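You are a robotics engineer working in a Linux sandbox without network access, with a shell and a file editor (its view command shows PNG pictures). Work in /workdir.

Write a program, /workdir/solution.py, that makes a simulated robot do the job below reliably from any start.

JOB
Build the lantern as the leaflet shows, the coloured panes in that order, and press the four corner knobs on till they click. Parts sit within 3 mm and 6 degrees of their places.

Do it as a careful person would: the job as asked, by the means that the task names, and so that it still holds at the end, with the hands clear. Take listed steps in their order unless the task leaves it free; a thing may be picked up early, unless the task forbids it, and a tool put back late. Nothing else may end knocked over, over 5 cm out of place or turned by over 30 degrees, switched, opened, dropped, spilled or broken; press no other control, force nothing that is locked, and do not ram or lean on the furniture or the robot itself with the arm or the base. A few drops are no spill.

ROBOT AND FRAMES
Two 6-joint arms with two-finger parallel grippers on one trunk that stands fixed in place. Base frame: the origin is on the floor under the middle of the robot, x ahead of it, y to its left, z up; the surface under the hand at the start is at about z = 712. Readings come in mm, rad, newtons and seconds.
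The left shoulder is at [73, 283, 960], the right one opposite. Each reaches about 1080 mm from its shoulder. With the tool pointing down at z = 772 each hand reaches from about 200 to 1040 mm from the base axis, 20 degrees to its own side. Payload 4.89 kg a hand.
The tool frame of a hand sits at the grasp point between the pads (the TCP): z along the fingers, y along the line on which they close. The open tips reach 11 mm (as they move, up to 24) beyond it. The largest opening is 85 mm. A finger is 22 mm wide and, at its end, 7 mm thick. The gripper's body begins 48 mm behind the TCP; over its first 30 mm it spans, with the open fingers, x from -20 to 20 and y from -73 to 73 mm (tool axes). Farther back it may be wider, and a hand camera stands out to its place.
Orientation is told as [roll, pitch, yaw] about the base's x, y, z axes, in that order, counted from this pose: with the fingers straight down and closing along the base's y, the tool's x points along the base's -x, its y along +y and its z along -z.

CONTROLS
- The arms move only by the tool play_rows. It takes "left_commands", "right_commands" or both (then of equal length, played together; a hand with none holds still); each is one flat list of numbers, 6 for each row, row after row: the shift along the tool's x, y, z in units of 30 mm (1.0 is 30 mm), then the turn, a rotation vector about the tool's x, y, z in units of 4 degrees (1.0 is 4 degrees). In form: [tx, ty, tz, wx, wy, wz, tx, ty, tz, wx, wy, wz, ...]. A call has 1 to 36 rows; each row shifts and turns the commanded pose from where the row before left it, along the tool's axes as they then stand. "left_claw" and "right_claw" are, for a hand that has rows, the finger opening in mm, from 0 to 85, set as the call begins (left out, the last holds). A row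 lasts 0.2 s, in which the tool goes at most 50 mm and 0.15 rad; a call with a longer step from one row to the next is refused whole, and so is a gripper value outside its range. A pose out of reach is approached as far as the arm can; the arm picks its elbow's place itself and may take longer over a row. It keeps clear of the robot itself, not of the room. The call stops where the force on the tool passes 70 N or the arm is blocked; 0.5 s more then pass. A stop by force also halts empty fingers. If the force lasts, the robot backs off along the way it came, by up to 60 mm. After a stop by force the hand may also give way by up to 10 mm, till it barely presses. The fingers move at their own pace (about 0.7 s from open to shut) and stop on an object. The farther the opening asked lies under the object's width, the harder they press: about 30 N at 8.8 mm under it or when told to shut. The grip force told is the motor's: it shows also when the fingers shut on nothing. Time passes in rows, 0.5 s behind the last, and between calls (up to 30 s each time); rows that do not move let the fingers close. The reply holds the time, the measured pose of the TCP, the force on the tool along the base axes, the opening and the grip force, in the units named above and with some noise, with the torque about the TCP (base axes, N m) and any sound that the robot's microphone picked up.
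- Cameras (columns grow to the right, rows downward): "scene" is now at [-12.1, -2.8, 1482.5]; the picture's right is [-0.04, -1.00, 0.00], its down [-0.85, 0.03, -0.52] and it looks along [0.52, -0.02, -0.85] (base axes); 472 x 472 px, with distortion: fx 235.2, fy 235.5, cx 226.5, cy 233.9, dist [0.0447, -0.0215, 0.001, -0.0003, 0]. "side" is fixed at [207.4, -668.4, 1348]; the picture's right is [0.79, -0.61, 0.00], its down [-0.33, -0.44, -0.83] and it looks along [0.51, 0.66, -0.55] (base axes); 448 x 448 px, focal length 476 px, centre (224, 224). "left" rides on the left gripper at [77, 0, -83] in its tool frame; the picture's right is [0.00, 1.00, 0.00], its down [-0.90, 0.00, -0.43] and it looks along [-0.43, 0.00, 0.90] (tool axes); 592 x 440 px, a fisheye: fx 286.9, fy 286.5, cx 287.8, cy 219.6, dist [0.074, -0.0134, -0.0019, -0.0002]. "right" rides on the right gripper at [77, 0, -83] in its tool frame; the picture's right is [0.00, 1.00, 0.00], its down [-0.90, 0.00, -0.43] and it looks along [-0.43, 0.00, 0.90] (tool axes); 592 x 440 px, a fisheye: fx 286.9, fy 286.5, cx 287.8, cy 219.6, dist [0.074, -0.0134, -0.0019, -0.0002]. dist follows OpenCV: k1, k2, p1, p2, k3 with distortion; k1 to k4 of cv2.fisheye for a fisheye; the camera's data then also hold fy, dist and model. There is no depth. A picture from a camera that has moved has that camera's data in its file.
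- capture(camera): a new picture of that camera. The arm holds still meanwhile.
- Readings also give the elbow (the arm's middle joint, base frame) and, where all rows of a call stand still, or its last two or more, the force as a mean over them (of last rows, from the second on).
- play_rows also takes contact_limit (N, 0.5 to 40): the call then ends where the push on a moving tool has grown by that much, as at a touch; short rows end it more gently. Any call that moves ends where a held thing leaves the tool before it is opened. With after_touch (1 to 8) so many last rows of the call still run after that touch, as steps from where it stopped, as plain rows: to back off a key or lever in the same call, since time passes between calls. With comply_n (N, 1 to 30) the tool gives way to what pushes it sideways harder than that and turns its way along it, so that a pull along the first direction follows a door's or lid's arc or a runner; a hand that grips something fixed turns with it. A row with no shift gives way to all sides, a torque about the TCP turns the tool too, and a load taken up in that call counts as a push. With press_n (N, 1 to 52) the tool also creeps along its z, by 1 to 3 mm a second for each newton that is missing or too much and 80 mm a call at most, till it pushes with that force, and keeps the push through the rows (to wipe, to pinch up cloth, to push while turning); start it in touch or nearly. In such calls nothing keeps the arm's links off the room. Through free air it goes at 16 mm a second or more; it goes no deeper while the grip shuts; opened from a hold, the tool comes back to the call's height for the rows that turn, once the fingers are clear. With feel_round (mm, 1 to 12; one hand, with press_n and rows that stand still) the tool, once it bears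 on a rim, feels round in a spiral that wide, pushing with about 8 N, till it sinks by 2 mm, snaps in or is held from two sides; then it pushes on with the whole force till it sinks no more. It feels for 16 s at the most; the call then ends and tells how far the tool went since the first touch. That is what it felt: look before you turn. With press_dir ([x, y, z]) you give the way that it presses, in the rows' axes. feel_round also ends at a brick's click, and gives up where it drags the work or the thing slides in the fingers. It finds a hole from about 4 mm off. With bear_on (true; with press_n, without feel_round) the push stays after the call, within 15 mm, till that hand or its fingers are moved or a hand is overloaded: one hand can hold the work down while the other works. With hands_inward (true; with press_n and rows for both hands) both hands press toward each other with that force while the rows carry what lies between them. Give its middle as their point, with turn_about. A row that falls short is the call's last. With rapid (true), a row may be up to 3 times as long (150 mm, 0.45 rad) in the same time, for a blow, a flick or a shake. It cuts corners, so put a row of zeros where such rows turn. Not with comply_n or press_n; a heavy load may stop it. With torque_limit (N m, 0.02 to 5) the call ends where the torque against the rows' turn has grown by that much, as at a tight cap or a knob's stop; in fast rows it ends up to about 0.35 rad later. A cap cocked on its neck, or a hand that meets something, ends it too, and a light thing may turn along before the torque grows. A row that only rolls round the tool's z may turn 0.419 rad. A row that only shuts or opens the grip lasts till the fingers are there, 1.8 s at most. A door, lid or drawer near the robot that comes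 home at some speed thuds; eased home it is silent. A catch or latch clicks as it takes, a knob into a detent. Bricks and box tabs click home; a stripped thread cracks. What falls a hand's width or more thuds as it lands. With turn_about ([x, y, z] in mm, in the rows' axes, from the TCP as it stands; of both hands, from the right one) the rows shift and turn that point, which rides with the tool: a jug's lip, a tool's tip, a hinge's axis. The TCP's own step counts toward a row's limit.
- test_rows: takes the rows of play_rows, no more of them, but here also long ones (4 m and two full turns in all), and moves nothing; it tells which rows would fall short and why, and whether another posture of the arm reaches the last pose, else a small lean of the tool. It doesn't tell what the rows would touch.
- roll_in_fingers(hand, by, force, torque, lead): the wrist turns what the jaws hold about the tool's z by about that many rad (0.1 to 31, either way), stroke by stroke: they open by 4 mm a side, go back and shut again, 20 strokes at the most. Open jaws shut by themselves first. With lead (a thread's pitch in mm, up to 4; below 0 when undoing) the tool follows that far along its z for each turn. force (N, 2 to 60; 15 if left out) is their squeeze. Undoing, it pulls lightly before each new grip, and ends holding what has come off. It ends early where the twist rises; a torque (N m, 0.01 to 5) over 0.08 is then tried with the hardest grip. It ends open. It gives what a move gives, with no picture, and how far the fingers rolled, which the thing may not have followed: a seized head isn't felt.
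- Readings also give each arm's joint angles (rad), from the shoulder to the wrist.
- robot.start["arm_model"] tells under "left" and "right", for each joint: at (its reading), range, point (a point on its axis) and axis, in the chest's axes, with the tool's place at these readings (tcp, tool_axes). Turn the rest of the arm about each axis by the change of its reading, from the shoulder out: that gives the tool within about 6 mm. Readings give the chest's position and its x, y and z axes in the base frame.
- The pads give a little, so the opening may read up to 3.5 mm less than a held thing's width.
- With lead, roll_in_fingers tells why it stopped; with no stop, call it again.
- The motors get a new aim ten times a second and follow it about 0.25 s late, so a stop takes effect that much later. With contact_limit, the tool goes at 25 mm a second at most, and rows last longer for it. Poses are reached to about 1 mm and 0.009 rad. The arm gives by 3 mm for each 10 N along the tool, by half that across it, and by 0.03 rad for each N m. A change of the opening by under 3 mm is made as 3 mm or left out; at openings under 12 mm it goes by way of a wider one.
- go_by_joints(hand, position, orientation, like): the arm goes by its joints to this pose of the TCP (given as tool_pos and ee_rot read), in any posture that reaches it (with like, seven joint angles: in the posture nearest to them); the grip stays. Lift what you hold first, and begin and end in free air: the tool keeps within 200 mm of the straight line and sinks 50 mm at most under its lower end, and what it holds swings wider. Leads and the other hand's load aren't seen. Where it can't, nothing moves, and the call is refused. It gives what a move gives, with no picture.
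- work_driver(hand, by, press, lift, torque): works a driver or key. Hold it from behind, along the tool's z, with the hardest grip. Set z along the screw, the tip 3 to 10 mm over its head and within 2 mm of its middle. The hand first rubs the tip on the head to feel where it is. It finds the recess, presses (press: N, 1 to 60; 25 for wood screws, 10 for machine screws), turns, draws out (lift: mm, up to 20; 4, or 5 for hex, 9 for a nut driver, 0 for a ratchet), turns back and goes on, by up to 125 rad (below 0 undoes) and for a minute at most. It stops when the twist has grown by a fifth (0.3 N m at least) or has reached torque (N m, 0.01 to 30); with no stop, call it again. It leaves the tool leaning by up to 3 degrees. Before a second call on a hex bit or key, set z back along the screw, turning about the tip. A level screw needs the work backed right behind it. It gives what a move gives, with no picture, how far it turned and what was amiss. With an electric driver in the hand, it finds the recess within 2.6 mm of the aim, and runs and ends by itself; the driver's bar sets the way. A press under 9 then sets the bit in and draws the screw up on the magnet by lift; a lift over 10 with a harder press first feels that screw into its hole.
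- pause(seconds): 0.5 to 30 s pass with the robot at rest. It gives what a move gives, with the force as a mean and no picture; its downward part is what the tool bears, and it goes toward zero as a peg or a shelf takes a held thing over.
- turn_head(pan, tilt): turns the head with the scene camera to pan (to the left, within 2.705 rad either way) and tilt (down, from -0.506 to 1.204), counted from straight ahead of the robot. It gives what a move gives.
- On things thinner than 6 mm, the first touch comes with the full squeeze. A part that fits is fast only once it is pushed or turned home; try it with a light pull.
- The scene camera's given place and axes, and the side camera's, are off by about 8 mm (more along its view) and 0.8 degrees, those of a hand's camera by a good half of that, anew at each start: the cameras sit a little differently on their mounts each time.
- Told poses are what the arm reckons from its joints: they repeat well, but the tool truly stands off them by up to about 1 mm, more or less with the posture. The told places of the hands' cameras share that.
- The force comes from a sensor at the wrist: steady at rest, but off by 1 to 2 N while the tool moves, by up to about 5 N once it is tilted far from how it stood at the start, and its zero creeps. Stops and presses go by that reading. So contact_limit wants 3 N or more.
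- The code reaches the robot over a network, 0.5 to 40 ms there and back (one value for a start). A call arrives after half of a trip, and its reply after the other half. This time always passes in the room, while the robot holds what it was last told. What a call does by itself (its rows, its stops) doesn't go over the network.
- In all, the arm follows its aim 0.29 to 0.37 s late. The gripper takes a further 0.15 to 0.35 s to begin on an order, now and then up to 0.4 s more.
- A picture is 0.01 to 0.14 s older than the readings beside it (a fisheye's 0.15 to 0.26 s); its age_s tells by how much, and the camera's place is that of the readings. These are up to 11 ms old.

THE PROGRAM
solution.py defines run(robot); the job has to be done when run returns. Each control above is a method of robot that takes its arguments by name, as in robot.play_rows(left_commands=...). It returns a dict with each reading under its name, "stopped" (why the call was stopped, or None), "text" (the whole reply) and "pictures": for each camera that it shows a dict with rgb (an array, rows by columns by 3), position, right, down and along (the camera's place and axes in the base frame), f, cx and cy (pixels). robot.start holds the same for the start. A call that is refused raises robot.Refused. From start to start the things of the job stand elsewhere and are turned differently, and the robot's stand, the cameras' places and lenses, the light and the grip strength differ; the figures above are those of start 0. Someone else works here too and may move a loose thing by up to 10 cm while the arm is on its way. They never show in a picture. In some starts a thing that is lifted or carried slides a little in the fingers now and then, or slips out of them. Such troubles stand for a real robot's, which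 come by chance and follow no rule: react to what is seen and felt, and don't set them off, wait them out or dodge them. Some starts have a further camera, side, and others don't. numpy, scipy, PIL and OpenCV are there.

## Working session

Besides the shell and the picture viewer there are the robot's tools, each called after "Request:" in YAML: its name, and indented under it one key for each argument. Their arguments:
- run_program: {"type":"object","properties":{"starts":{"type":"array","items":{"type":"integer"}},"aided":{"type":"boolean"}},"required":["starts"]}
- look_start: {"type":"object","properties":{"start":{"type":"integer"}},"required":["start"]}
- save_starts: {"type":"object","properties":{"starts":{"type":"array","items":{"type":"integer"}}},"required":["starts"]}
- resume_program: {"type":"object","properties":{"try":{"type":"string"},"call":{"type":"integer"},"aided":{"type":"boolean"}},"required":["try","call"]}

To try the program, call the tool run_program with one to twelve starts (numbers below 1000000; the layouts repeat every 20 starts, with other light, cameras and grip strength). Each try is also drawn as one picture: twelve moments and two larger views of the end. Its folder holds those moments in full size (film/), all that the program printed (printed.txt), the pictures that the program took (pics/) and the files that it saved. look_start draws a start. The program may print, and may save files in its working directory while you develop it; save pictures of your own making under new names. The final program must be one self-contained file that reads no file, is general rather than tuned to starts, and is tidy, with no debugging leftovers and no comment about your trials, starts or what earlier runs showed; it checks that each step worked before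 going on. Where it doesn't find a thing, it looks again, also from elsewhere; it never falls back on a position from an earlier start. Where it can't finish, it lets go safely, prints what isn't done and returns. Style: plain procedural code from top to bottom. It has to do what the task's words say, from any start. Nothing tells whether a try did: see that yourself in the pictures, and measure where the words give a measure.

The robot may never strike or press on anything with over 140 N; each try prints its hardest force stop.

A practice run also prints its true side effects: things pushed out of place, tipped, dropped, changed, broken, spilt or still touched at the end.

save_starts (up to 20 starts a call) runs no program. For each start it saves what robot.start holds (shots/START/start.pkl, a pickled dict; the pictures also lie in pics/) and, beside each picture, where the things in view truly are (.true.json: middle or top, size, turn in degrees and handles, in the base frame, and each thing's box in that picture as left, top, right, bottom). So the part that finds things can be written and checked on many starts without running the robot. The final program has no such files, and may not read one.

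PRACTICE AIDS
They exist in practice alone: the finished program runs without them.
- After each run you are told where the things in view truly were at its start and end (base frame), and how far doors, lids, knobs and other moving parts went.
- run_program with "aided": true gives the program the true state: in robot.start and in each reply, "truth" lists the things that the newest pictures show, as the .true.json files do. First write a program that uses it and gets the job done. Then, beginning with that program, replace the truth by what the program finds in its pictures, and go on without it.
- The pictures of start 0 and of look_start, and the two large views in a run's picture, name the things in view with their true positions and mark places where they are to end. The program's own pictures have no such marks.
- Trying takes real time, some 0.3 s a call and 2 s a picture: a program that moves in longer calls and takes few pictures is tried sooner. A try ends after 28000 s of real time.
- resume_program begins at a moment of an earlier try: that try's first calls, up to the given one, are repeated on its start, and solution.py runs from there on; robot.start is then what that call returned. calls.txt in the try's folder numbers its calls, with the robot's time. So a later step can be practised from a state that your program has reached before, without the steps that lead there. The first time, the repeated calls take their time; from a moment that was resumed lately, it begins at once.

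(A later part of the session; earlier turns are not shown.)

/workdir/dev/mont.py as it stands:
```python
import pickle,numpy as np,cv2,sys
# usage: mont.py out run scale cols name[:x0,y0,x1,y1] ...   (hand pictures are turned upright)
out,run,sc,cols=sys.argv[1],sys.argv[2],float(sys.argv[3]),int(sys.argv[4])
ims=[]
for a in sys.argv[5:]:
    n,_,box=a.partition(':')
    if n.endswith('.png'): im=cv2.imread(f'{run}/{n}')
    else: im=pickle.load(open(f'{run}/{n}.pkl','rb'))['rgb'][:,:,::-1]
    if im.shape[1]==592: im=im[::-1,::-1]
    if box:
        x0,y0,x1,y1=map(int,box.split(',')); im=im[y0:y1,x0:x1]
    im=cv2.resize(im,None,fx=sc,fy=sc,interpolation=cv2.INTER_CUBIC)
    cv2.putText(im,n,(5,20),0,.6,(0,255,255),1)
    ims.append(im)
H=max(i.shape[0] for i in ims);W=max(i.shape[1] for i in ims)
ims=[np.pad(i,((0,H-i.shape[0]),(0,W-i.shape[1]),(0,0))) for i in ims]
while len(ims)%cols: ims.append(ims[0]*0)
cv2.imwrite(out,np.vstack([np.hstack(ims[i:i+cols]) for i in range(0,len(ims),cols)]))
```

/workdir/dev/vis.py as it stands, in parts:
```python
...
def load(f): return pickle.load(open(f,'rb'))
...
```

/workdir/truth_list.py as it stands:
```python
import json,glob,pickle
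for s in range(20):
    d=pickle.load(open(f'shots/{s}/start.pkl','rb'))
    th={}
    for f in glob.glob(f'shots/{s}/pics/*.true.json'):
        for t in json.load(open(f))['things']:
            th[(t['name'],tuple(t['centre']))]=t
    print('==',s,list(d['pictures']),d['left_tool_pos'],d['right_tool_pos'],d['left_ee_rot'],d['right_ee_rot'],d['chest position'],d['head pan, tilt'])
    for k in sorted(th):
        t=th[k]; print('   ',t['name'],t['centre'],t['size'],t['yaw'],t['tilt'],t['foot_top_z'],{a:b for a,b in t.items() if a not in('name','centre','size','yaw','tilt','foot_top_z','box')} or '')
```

View /workdir/start0/pics/000_scene.png

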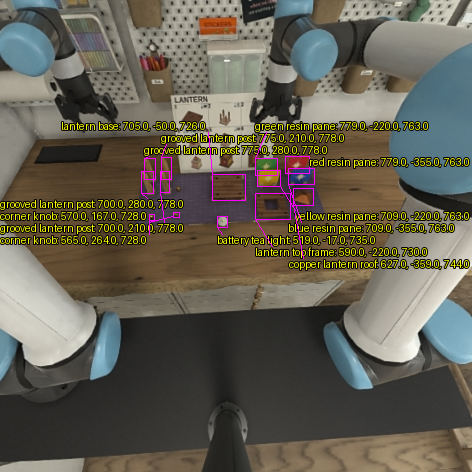

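View /workdir/start0/pics/000_side.png

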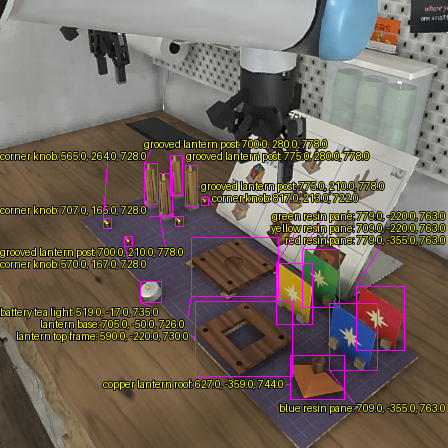

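```bash
cd /workdir && ls view && ls runs/002_start0 runs/003_start0 && cat dev/exp7.py && python3 truth_list.py | grep -E "==" 
```

```text
a.png
b.png
c.png
right0.png
right1.png
scene0.png
scene1.png
runs/002_start0:
calls.txt
film
film.png
l0.pkl
l1.pkl
l2.pkl
l3.pkl
l4.pkl
l5.pkl
pics
printed.txt
s.pkl
sc.pkl
solution.py

runs/003_start0:
b0.pkl
b1.pkl
calls.txt
f0.pkl
f1.pkl
film
film.png
k0.pkl
k1.pkl
l0.pkl
l1.pkl
l2.pkl
l3.pkl
l4.pkl
p0.pkl
p1.pkl
p2.pkl
pics
printed.txt
r0.pkl
r1.pkl
solution.py
t0.pkl
def near(name,p):
    w=where(name)
    return min(w,key=lambda t:np.linalg.norm(np.array(t[0])-p)) if w else None
def trial(h,name,p,R,w,B):
    p=np.array(p,float)
    move(h,[p[0],p[1],940],R,claw=w,quiet=True)
    S['r']['truth']=robot_.capture(camera=h)['truth']
    t=near(name,p); 
    if name in('knob','light','roof'):
        if np.hypot(*(np.array(t[0])-p)[:2])>2: print('MOVED',name,p,t)
        p[:2]=t[0][:2]
    move(h,[p[0],p[1],p[2]+30],quiet=True)
    r=move(h,p,step=10,contact_limit=12,quiet=True)
    log=[]
    def note(r):
        q=pose(h)[0];t=near(name,q)
        log.append((tuple(int(round(v)) for v in np.array(t[0])-q),int(t[1]),t[2],r[h+'_width']) if t else None)
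        if r['stopped']: log.append(r['stopped'][:150])
    note(move(h,p,claw=0,still=3,quiet=True)); ff=S['r'][h+'_finger_force']
    note(move(h,p+[0,0,30],step=10,quiet=True))
    note(move(h,[p[0],p[1],960],quiet=True))
    for q in ([B[0],B[1],960],[B[0],B[1],900],[B[0]-100,B[1],960],[p[0],p[1],960]):
        note(move(h,q,quiet=True))
    note(move(h,p+[0,0,35],quiet=True))
    o=[log[0]]
    for i,(a,b) in enumerate(zip(log[:-1],log[1:])):
        if isinstance(b,str) or isinstance(a,str) or a is None or b is None or np.abs(np.subtract(a[0],b[0])).max()>1 or abs(a[2]-b[2])>1 or abs(a[1]-b[1])>1: o.append((i+1,b))
    print(name,ff,o)
    move(h,p,step=5,contact_limit=6,quiet=True)
    move(h,pose(h)[0],claw=w,still=3,quiet=True)
    move(h,[p[0],p[1],960],quiet=True)
def run(robot):
    global robot_
    robot_=robot
    init(robot)
    f=np.array(where('frame')[0][0]);B=f+[115,170,0]
    kn=sorted([np.array(t[0]) for t in where('knob') if t[2]==0],key=lambda c:c[0]+(1000 if abs(c[1]-B[1])<60 else 0))[:2];li=np.array(where('light')[0][0]);ro=np.array(where('roof')[0][0])
    move('right',[500,-500,1000],quiet=True)
    for k in kn: 
        if k[0]<B[0]-70: trial('left','knob',k+[0,0,17],ori(0,0),40,B)
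    if li[0]<B[0]-70: trial('left','light',li+[0,0,13],ori(0,0),60,B)
    trial('left','post',[B[0]-5,B[1]+260,810],ori(0,0),40,B)
    trial('left','post',[B[0]-5,B[1]+330,810],ori(0,0),40,B)
    move('left',[500,400,1000],quiet=True)
    trial('right','roof',ro+[0,0,28],ori(0,0),40,B)
    trial('right','frame',f+[0,-43,19],ori(0,0),55,B)
    trial('right','yellow',[B[0]+4,B[1]-170,805],ori(90,0),25,B)
    trial('right','blue',[B[0]+4,B[1]-305,805],ori(90,0),25,B)
== 0 ['scene', 'right', 'left', 'side'] [662.7, 342.8, 1047.0] [651.6, -185.3, 1026.4] [0.0, 0.0, 0.0] [0.0, 0.0, 0.0] [-0.1, -0.1, 959.9] [-0.037, 1.019]
== 1 ['scene', 'right', 'left', 'side'] [597.8, 279.2, 979.6] [660.4, -255.8, 1045.6] [-0.003, 0.002, -0.002] [0.0, 0.0, -0.001] [0.1, -0.1, 959.9] [-0.065, 0.668]
== 2 ['scene', 'right', 'left', 'side'] [653.2, 287.2, 1043.9] [638.4, -297.7, 1042.9] [0.0, 0.0, -0.002] [0.0, 0.0, 0.0] [0.0, -0.2, 959.9] [-0.161, 0.78]
== 3 ['scene', 'right', 'left', 'side'] [551.9, 95.5, 967.4] [521.4, -378.9, 1026.9] [0.0, 0.0, -0.002] [-0.003, -0.002, 0.0] [-0.0, 0.1, 960.0] [-0.311, 0.794]
== 4 ['scene', 'right', 'left', 'side'] [566.0, 235.9, 1014.0] [601.6, -253.0, 1014.5] [0.0, 0.0, 0.0] [0.0, -0.002, 0.0] [-0.1, 0.1, 959.9] [-0.086, 0.991]
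== 5 ['scene', 'right', 'left', 'side'] [591.4, 99.0, 974.8] [674.6, -398.7, 961.8] [0.0, -0.002, 0.0] [0.0, 0.0, 0.0] [0.0, 0.1, 959.9] [-0.302, 0.857]
== 6 ['scene', 'right', 'left', 'side'] [593.4, 342.2, 979.4] [698.5, -285.1, 979.6] [0.0, 0.0, 0.0] [0.0, 0.0, -0.002] [0.2, -0.1, 959.9] [-0.112, 0.916]
== 7 ['scene', 'right', 'left', 'side'] [668.3, 274.2, 985.7] [641.7, -285.2, 1023.2] [0.0, 0.0, -0.002] [0.0, 0.0, 0.0] [-0.0, 0.2, 959.9] [-0.183, 0.667]
== 8 ['scene', 'right', 'left', 'side'] [621.1, 188.2, 1027.9] [564.4, -411.9, 1051.6] [0.0, 0.0, 0.002] [0.0, 0.0, 0.0] [-0.1, 0.0, 960.1] [-0.253, 0.75]
== 9 ['scene', 'right', 'left', 'side'] [648.0, 212.7, 1011.8] [603.3, -259.0, 988.7] [0.0, 0.0, 0.0] [0.0, 0.0, 0.0] [0.2, 0.0, 960.1] [-0.019, 0.661]
== 10 ['scene', 'right', 'left', 'side'] [601.5, 219.6, 1006.8] [653.7, -398.7, 1042.7] [0.0, 0.0, 0.0] [-0.002, 0.0, 0.0] [0.0, -0.0, 959.9] [-0.208, 0.899]
== 11 ['scene', 'right', 'left', 'side'] [590.7, 276.9, 1053.4] [655.8, -252.9, 1042.6] [0.0, 0.0, 0.0] [0.0, 0.0, -0.002] [0.2, -0.1, 959.8] [-0.115, 0.89]
== 12 ['scene', 'right', 'left', 'side'] [524.1, 198.5, 988.8] [533.7, -348.6, 976.9] [-0.004, 0.0, -0.002] [0.0, 0.002, 0.0] [-0.0, -0.1, 960.0] [-0.192, 0.717]
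== 13 ['scene', 'right', 'left', 'side'] [544.8, 249.7, 1025.1] [608.1, -276.6, 1050.9] [0.0, 0.0, 0.0] [0.0, 0.0, 0.0] [0.1, -0.0, 959.9] [-0.213, 0.784]
== 14 ['scene', 'right', 'left', 'side'] [628.5, 261.3, 979.2] [637.8, -205.9, 1002.1] [0.0, 0.0, -0.002] [0.0, 0.0, 0.0] [-0.0, -0.0, 960.0] [-0.049, 0.834]
== 15 ['scene', 'right', 'left', 'side'] [707.0, 372.0, 1046.2] [526.7, -191.7, 1007.6] [0.0, 0.0, 0.0] [0.0, 0.0, 0.0] [0.1, 0.1, 959.9] [0.021, 0.756]
== 16 ['scene', 'right', 'left', 'side'] [581.2, 186.2, 1009.8] [548.0, -330.1, 1062.2] [0.0, -0.002, -0.002] [0.002, -0.002, 0.0] [-0.1, 0.0, 960.1] [-0.086, 1.038]
== 17 ['scene', 'right', 'left', 'side'] [576.1, 247.5, 966.3] [663.5, -209.6, 1064.9] [0.0, 0.0, 0.0] [0.0, 0.0, 0.0] [-0.1, 0.0, 960.0] [-0.119, 0.902]
== 18 ['scene', 'right', 'left', 'side'] [674.2, 247.4, 1022.5] [560.1, -194.9, 978.3] [0.0, 0.0, 0.0] [0.0, 0.0, 0.0] [0.1, 0.1, 960.3] [-0.192, 0.962]
== 19 ['scene', 'right', 'left', 'side'] [657.7, 362.6, 984.1] [710.9, -220.8, 976.0] [0.0, 0.0, 0.0] [-0.002, 0.002, 0.0] [0.1, -0.1, 960.1] [-0.042, 0.935]
```

```bash
cd /workdir && python3 dev/mont.py view/a.png runs/003_start0 1 3 b0 b1 f0 p0 p1 k0 r0 t0 l0 && python3 dev/mont.py view/b.png runs/007_start0 1 3 knob_grip knob_own light_own roof_own frame_own yellow_own yellow_pre yellow_a frame_pre
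```

```text
(no output)
```

View /workdir/view/a.png

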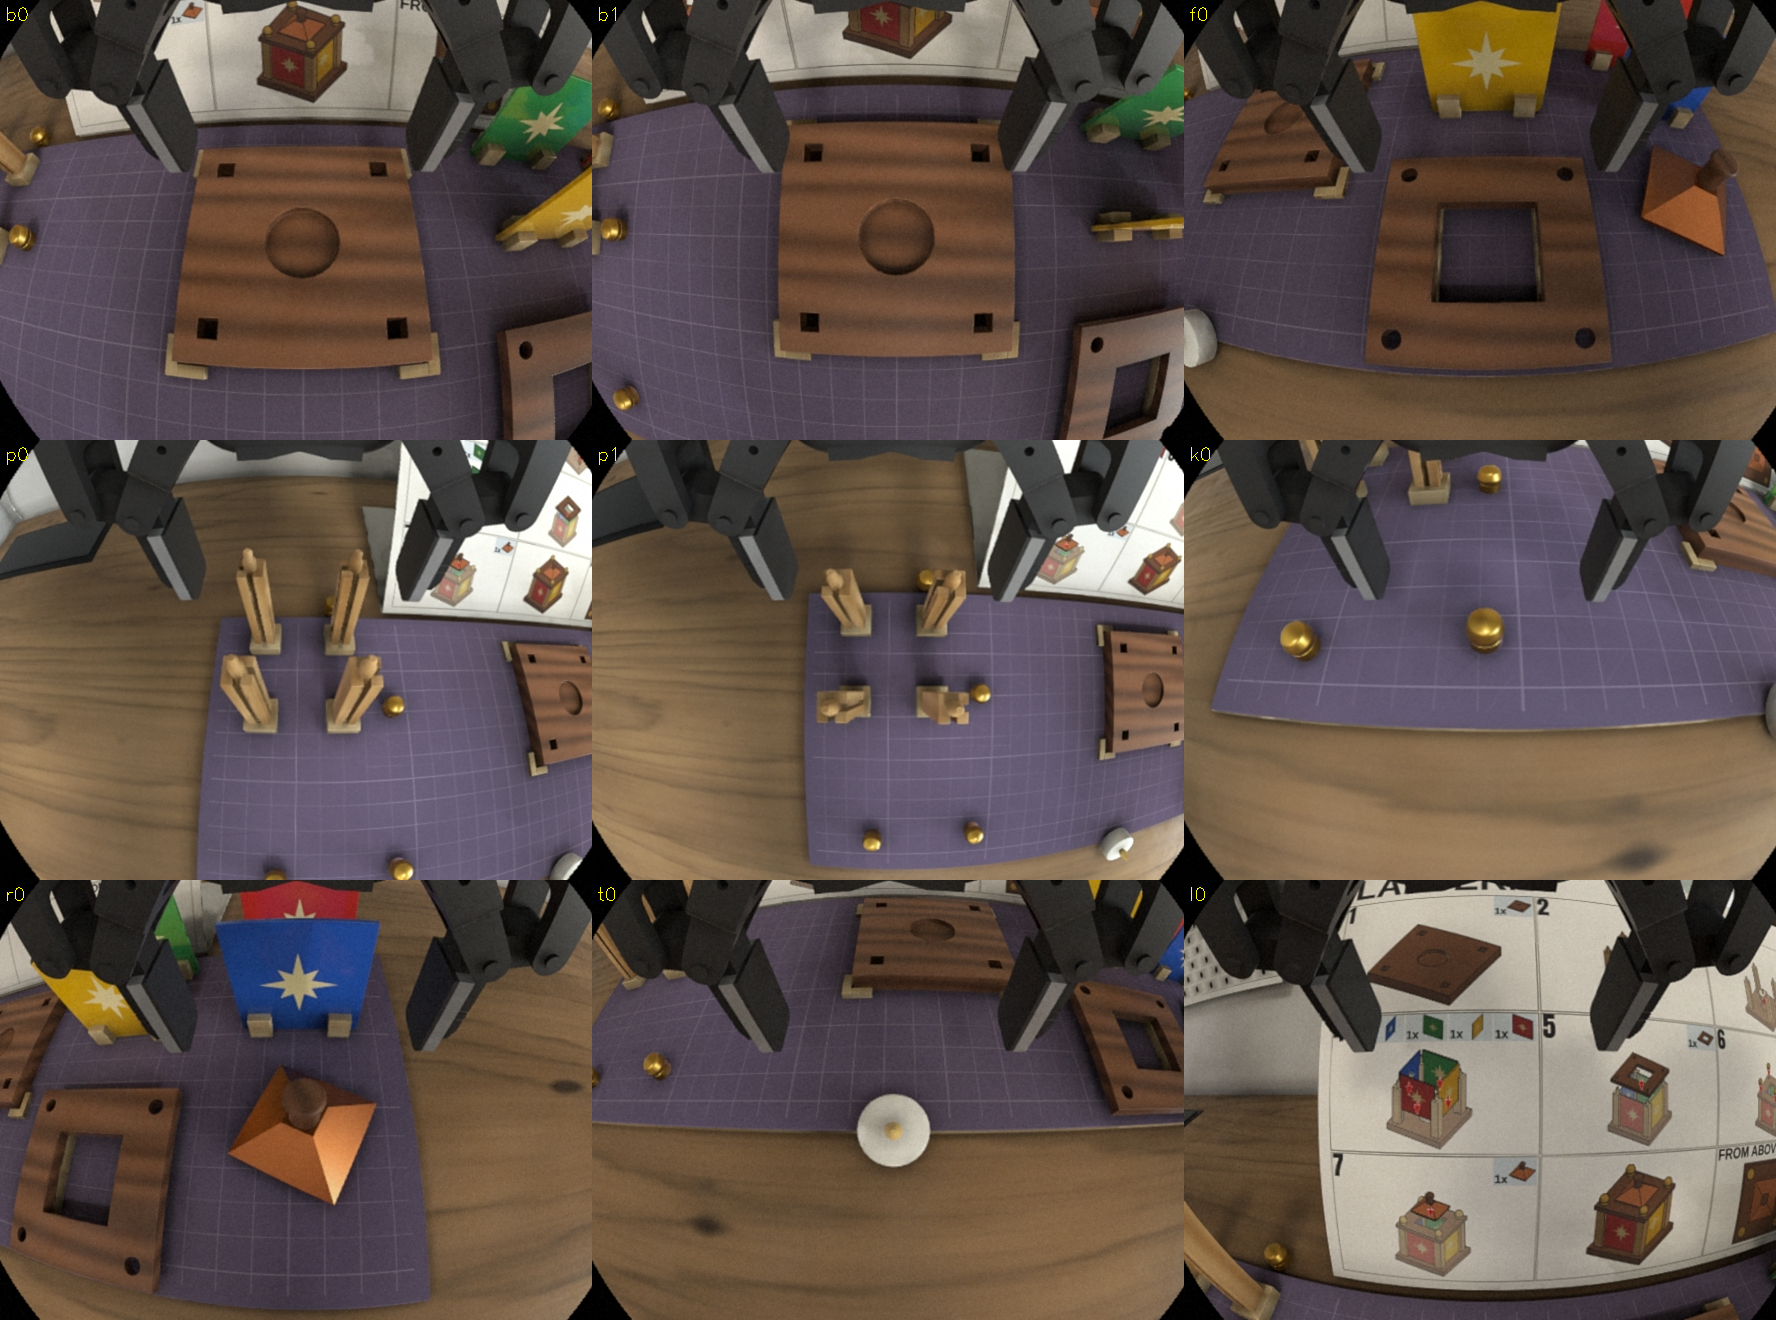

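View /workdir/view/b.png

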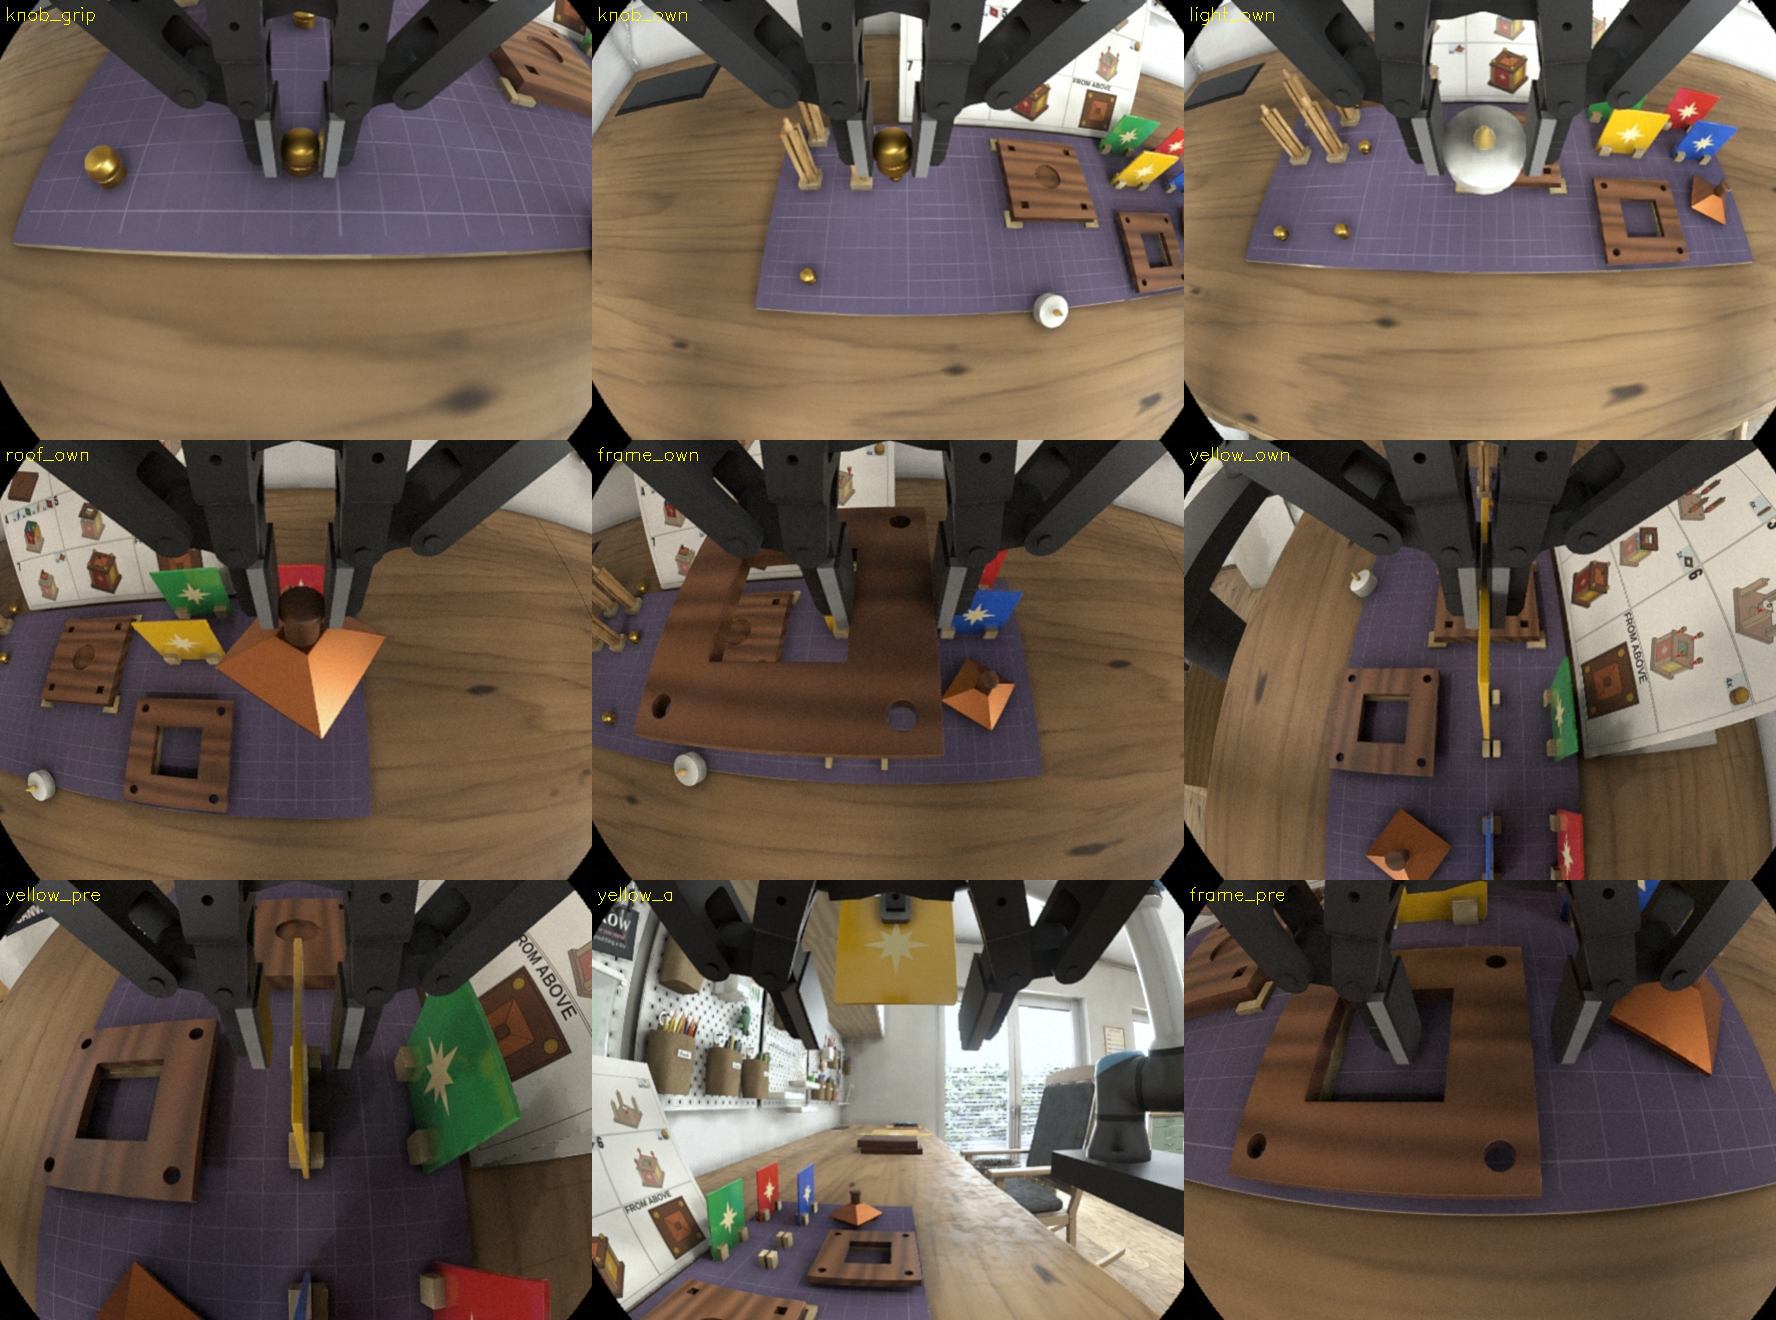

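```bash
cd /workdir && python3 -c "
import pickle,numpy as np,cv2
d=pickle.load(open('shots/0/start.pkl','rb'))
for k,v in d.items():
    if k not in('pictures','text'): print(k,v)
print({k:v for k,v in d['pictures']['scene'].items() if k!='rgb'})
print({k:v for k,v in d['pictures']['left'].items() if k!='rgb'})
ims=[pickle.load(open(f'shots/{s}/start.pkl','rb'))['pictures']['right']['rgb'][::-1,::-1,::-1] for s in range(20)]
im=np.vstack([np.hstack(ims[i:i+5]) for i in range(0,20,5)])
cv2.imwrite('view/a.png',cv2.resize(im,None,fx=.62,fy=.62,interpolation=cv2.INTER_AREA))
"
```

```text
stopped None
t 0.0
left_tool_pos [662.7, 342.8, 1047.0]
left_ee_rot [0.0, 0.0, 0.0]
left_ft_force [0.0, 0.0, 0.0]
left_ft_torque [0.0, 0.0, 0.0]
left_width 85.2
left_finger_force 0.1
left_joint angles [-0.094, 0.26, 0.0, 1.522, 1.782, 1.571, -0.094]
left_elbow [169.1, 423.0, 1371.0]
right_tool_pos [651.6, -185.3, 1026.4]
right_ee_rot [0.0, 0.0, 0.0]
right_ft_force [0.0, 0.0, 0.0]
right_ft_torque [0.0, 0.0, 0.0]
right_width 85.2
right_finger_force 0.0
right_joint angles [0.166, 0.339, 0.0, 1.47, 1.808, 1.571, 0.166]
right_elbow [198.1, -390.1, 1361.1]
chest position [-0.1, -0.1, 959.9]
chest axes [[1.0, -0.0002, 0.0], [0.0002, 1.0, 0.0], [0.0, 0.0, 1.0]]
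head pan, tilt [-0.037, 1.019]
arm_model {'left': {'at': [-0.09495, 0.25953, 0.0, 1.5214, 1.78111, 1.57097, -0.0946], 'range': [[-2.96706, 2.96706], [-1.65806, 1.95477], [0.0, 0.0], [0.03491, 2.86234], [-1.15192, 4.76475], [-2.96706, 2.96706], [-3.05433, 3.05433]], 'point': [[60.0, 420.0, 0.0], [73.1, 282.6, 0.0], [73.1, 282.6, 0.0], [169.2, 423.4, 410.8], [550.9, 459.7, 329.0], [562.9, 333.3, 329.0], [662.5, 342.8, 229.0]], 'axis': [[0.0, 0.0, -1.0], [-0.0948, 0.9955, 0.0], [0.0, 0.0, 0.0], [-0.0948, 0.9955, 0.0], [0.0948, -0.9955, 0.0], [0.9955, 0.0948, 0.0002], [-0.0002, -0.0002, 1.0]], 'slides': [False, False, False, False, False, False, False], 'tcp': [662.5, 342.8, 87.0], 'tool_axes': [[-1.0, -0.0004, -0.0002], [-0.0004, 1.0, 0.0002], [0.0002, 0.0002, -1.0]]}, 'right': {'at': [0.16546, 0.33912, 0.0, 1.47009, 1.80903, 1.5701, 0.16546], 'range': [[-2.96706, 2.96706], [-1.65806, 1.95477], [0.0, 0.0], [0.03491, 2.86234], [-1.15192, 4.76475], [-2.96706, 2.96706], [-3.05433, 3.05433]], 'point': [[60.0, -420.0, 0.0], [37.3, -283.9, 0.0], [37.3, -283.9, 0.0], [198.3, -389.8, 400.8], [574.0, -327.1, 308.2], [553.1, -201.8, 308.2], [651.7, -185.3, 208.2]], 'axis': [[0.0, 0.0, 1.0], [-0.1646, 0.9864, 0.0], [0.0, 0.0, 0.0], [-0.1646, 0.9864, 0.0], [0.1646, -0.9864, 0.0], [-0.9864, -0.1646, 0.0002], [-0.0003, 0.0006, -1.0]], 'slides': [False, False, False, False, False, False, False], 'tcp': [651.7, -185.2, 66.2], 'tool_axes': [[-1.0, 0.0, 0.0003], [0.0, 1.0, 0.0006], [-0.0003, 0.0006, -1.0]]}}
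{'position': array([ -12.1,   -2.8, 1482.5]), 'right': array([-0.0373, -0.9993,  0.    ]), 'down': array([-0.8512,  0.0317, -0.5239]), 'along': array([ 0.5235, -0.0195, -0.8518]), 'f': 235.2, 'cx': 226.5, 'cy': 233.9, 'fy': 235.5, 'dist': array([ 0.0447, -0.0215,  0.001 , -0.0003,  0.    ]), 'model': 'radial', 'age_s': 0.034}
{'position': array([ 585.9,  342.3, 1130.1]), 'right': array([-1.0e-04,  1.0e+00,  1.6e-03]), 'down': array([ 9.027e-01, -6.000e-04,  4.302e-01]), 'along': array([ 0.4302,  0.0016, -0.9027]), 'f': 286.9, 'cx': 287.8, 'cy': 219.6, 'fy': 286.5, 'dist': array([ 0.074 , -0.0134, -0.0019, -0.0002]), 'model': 'fisheye', 'age_s': 0.188}
```

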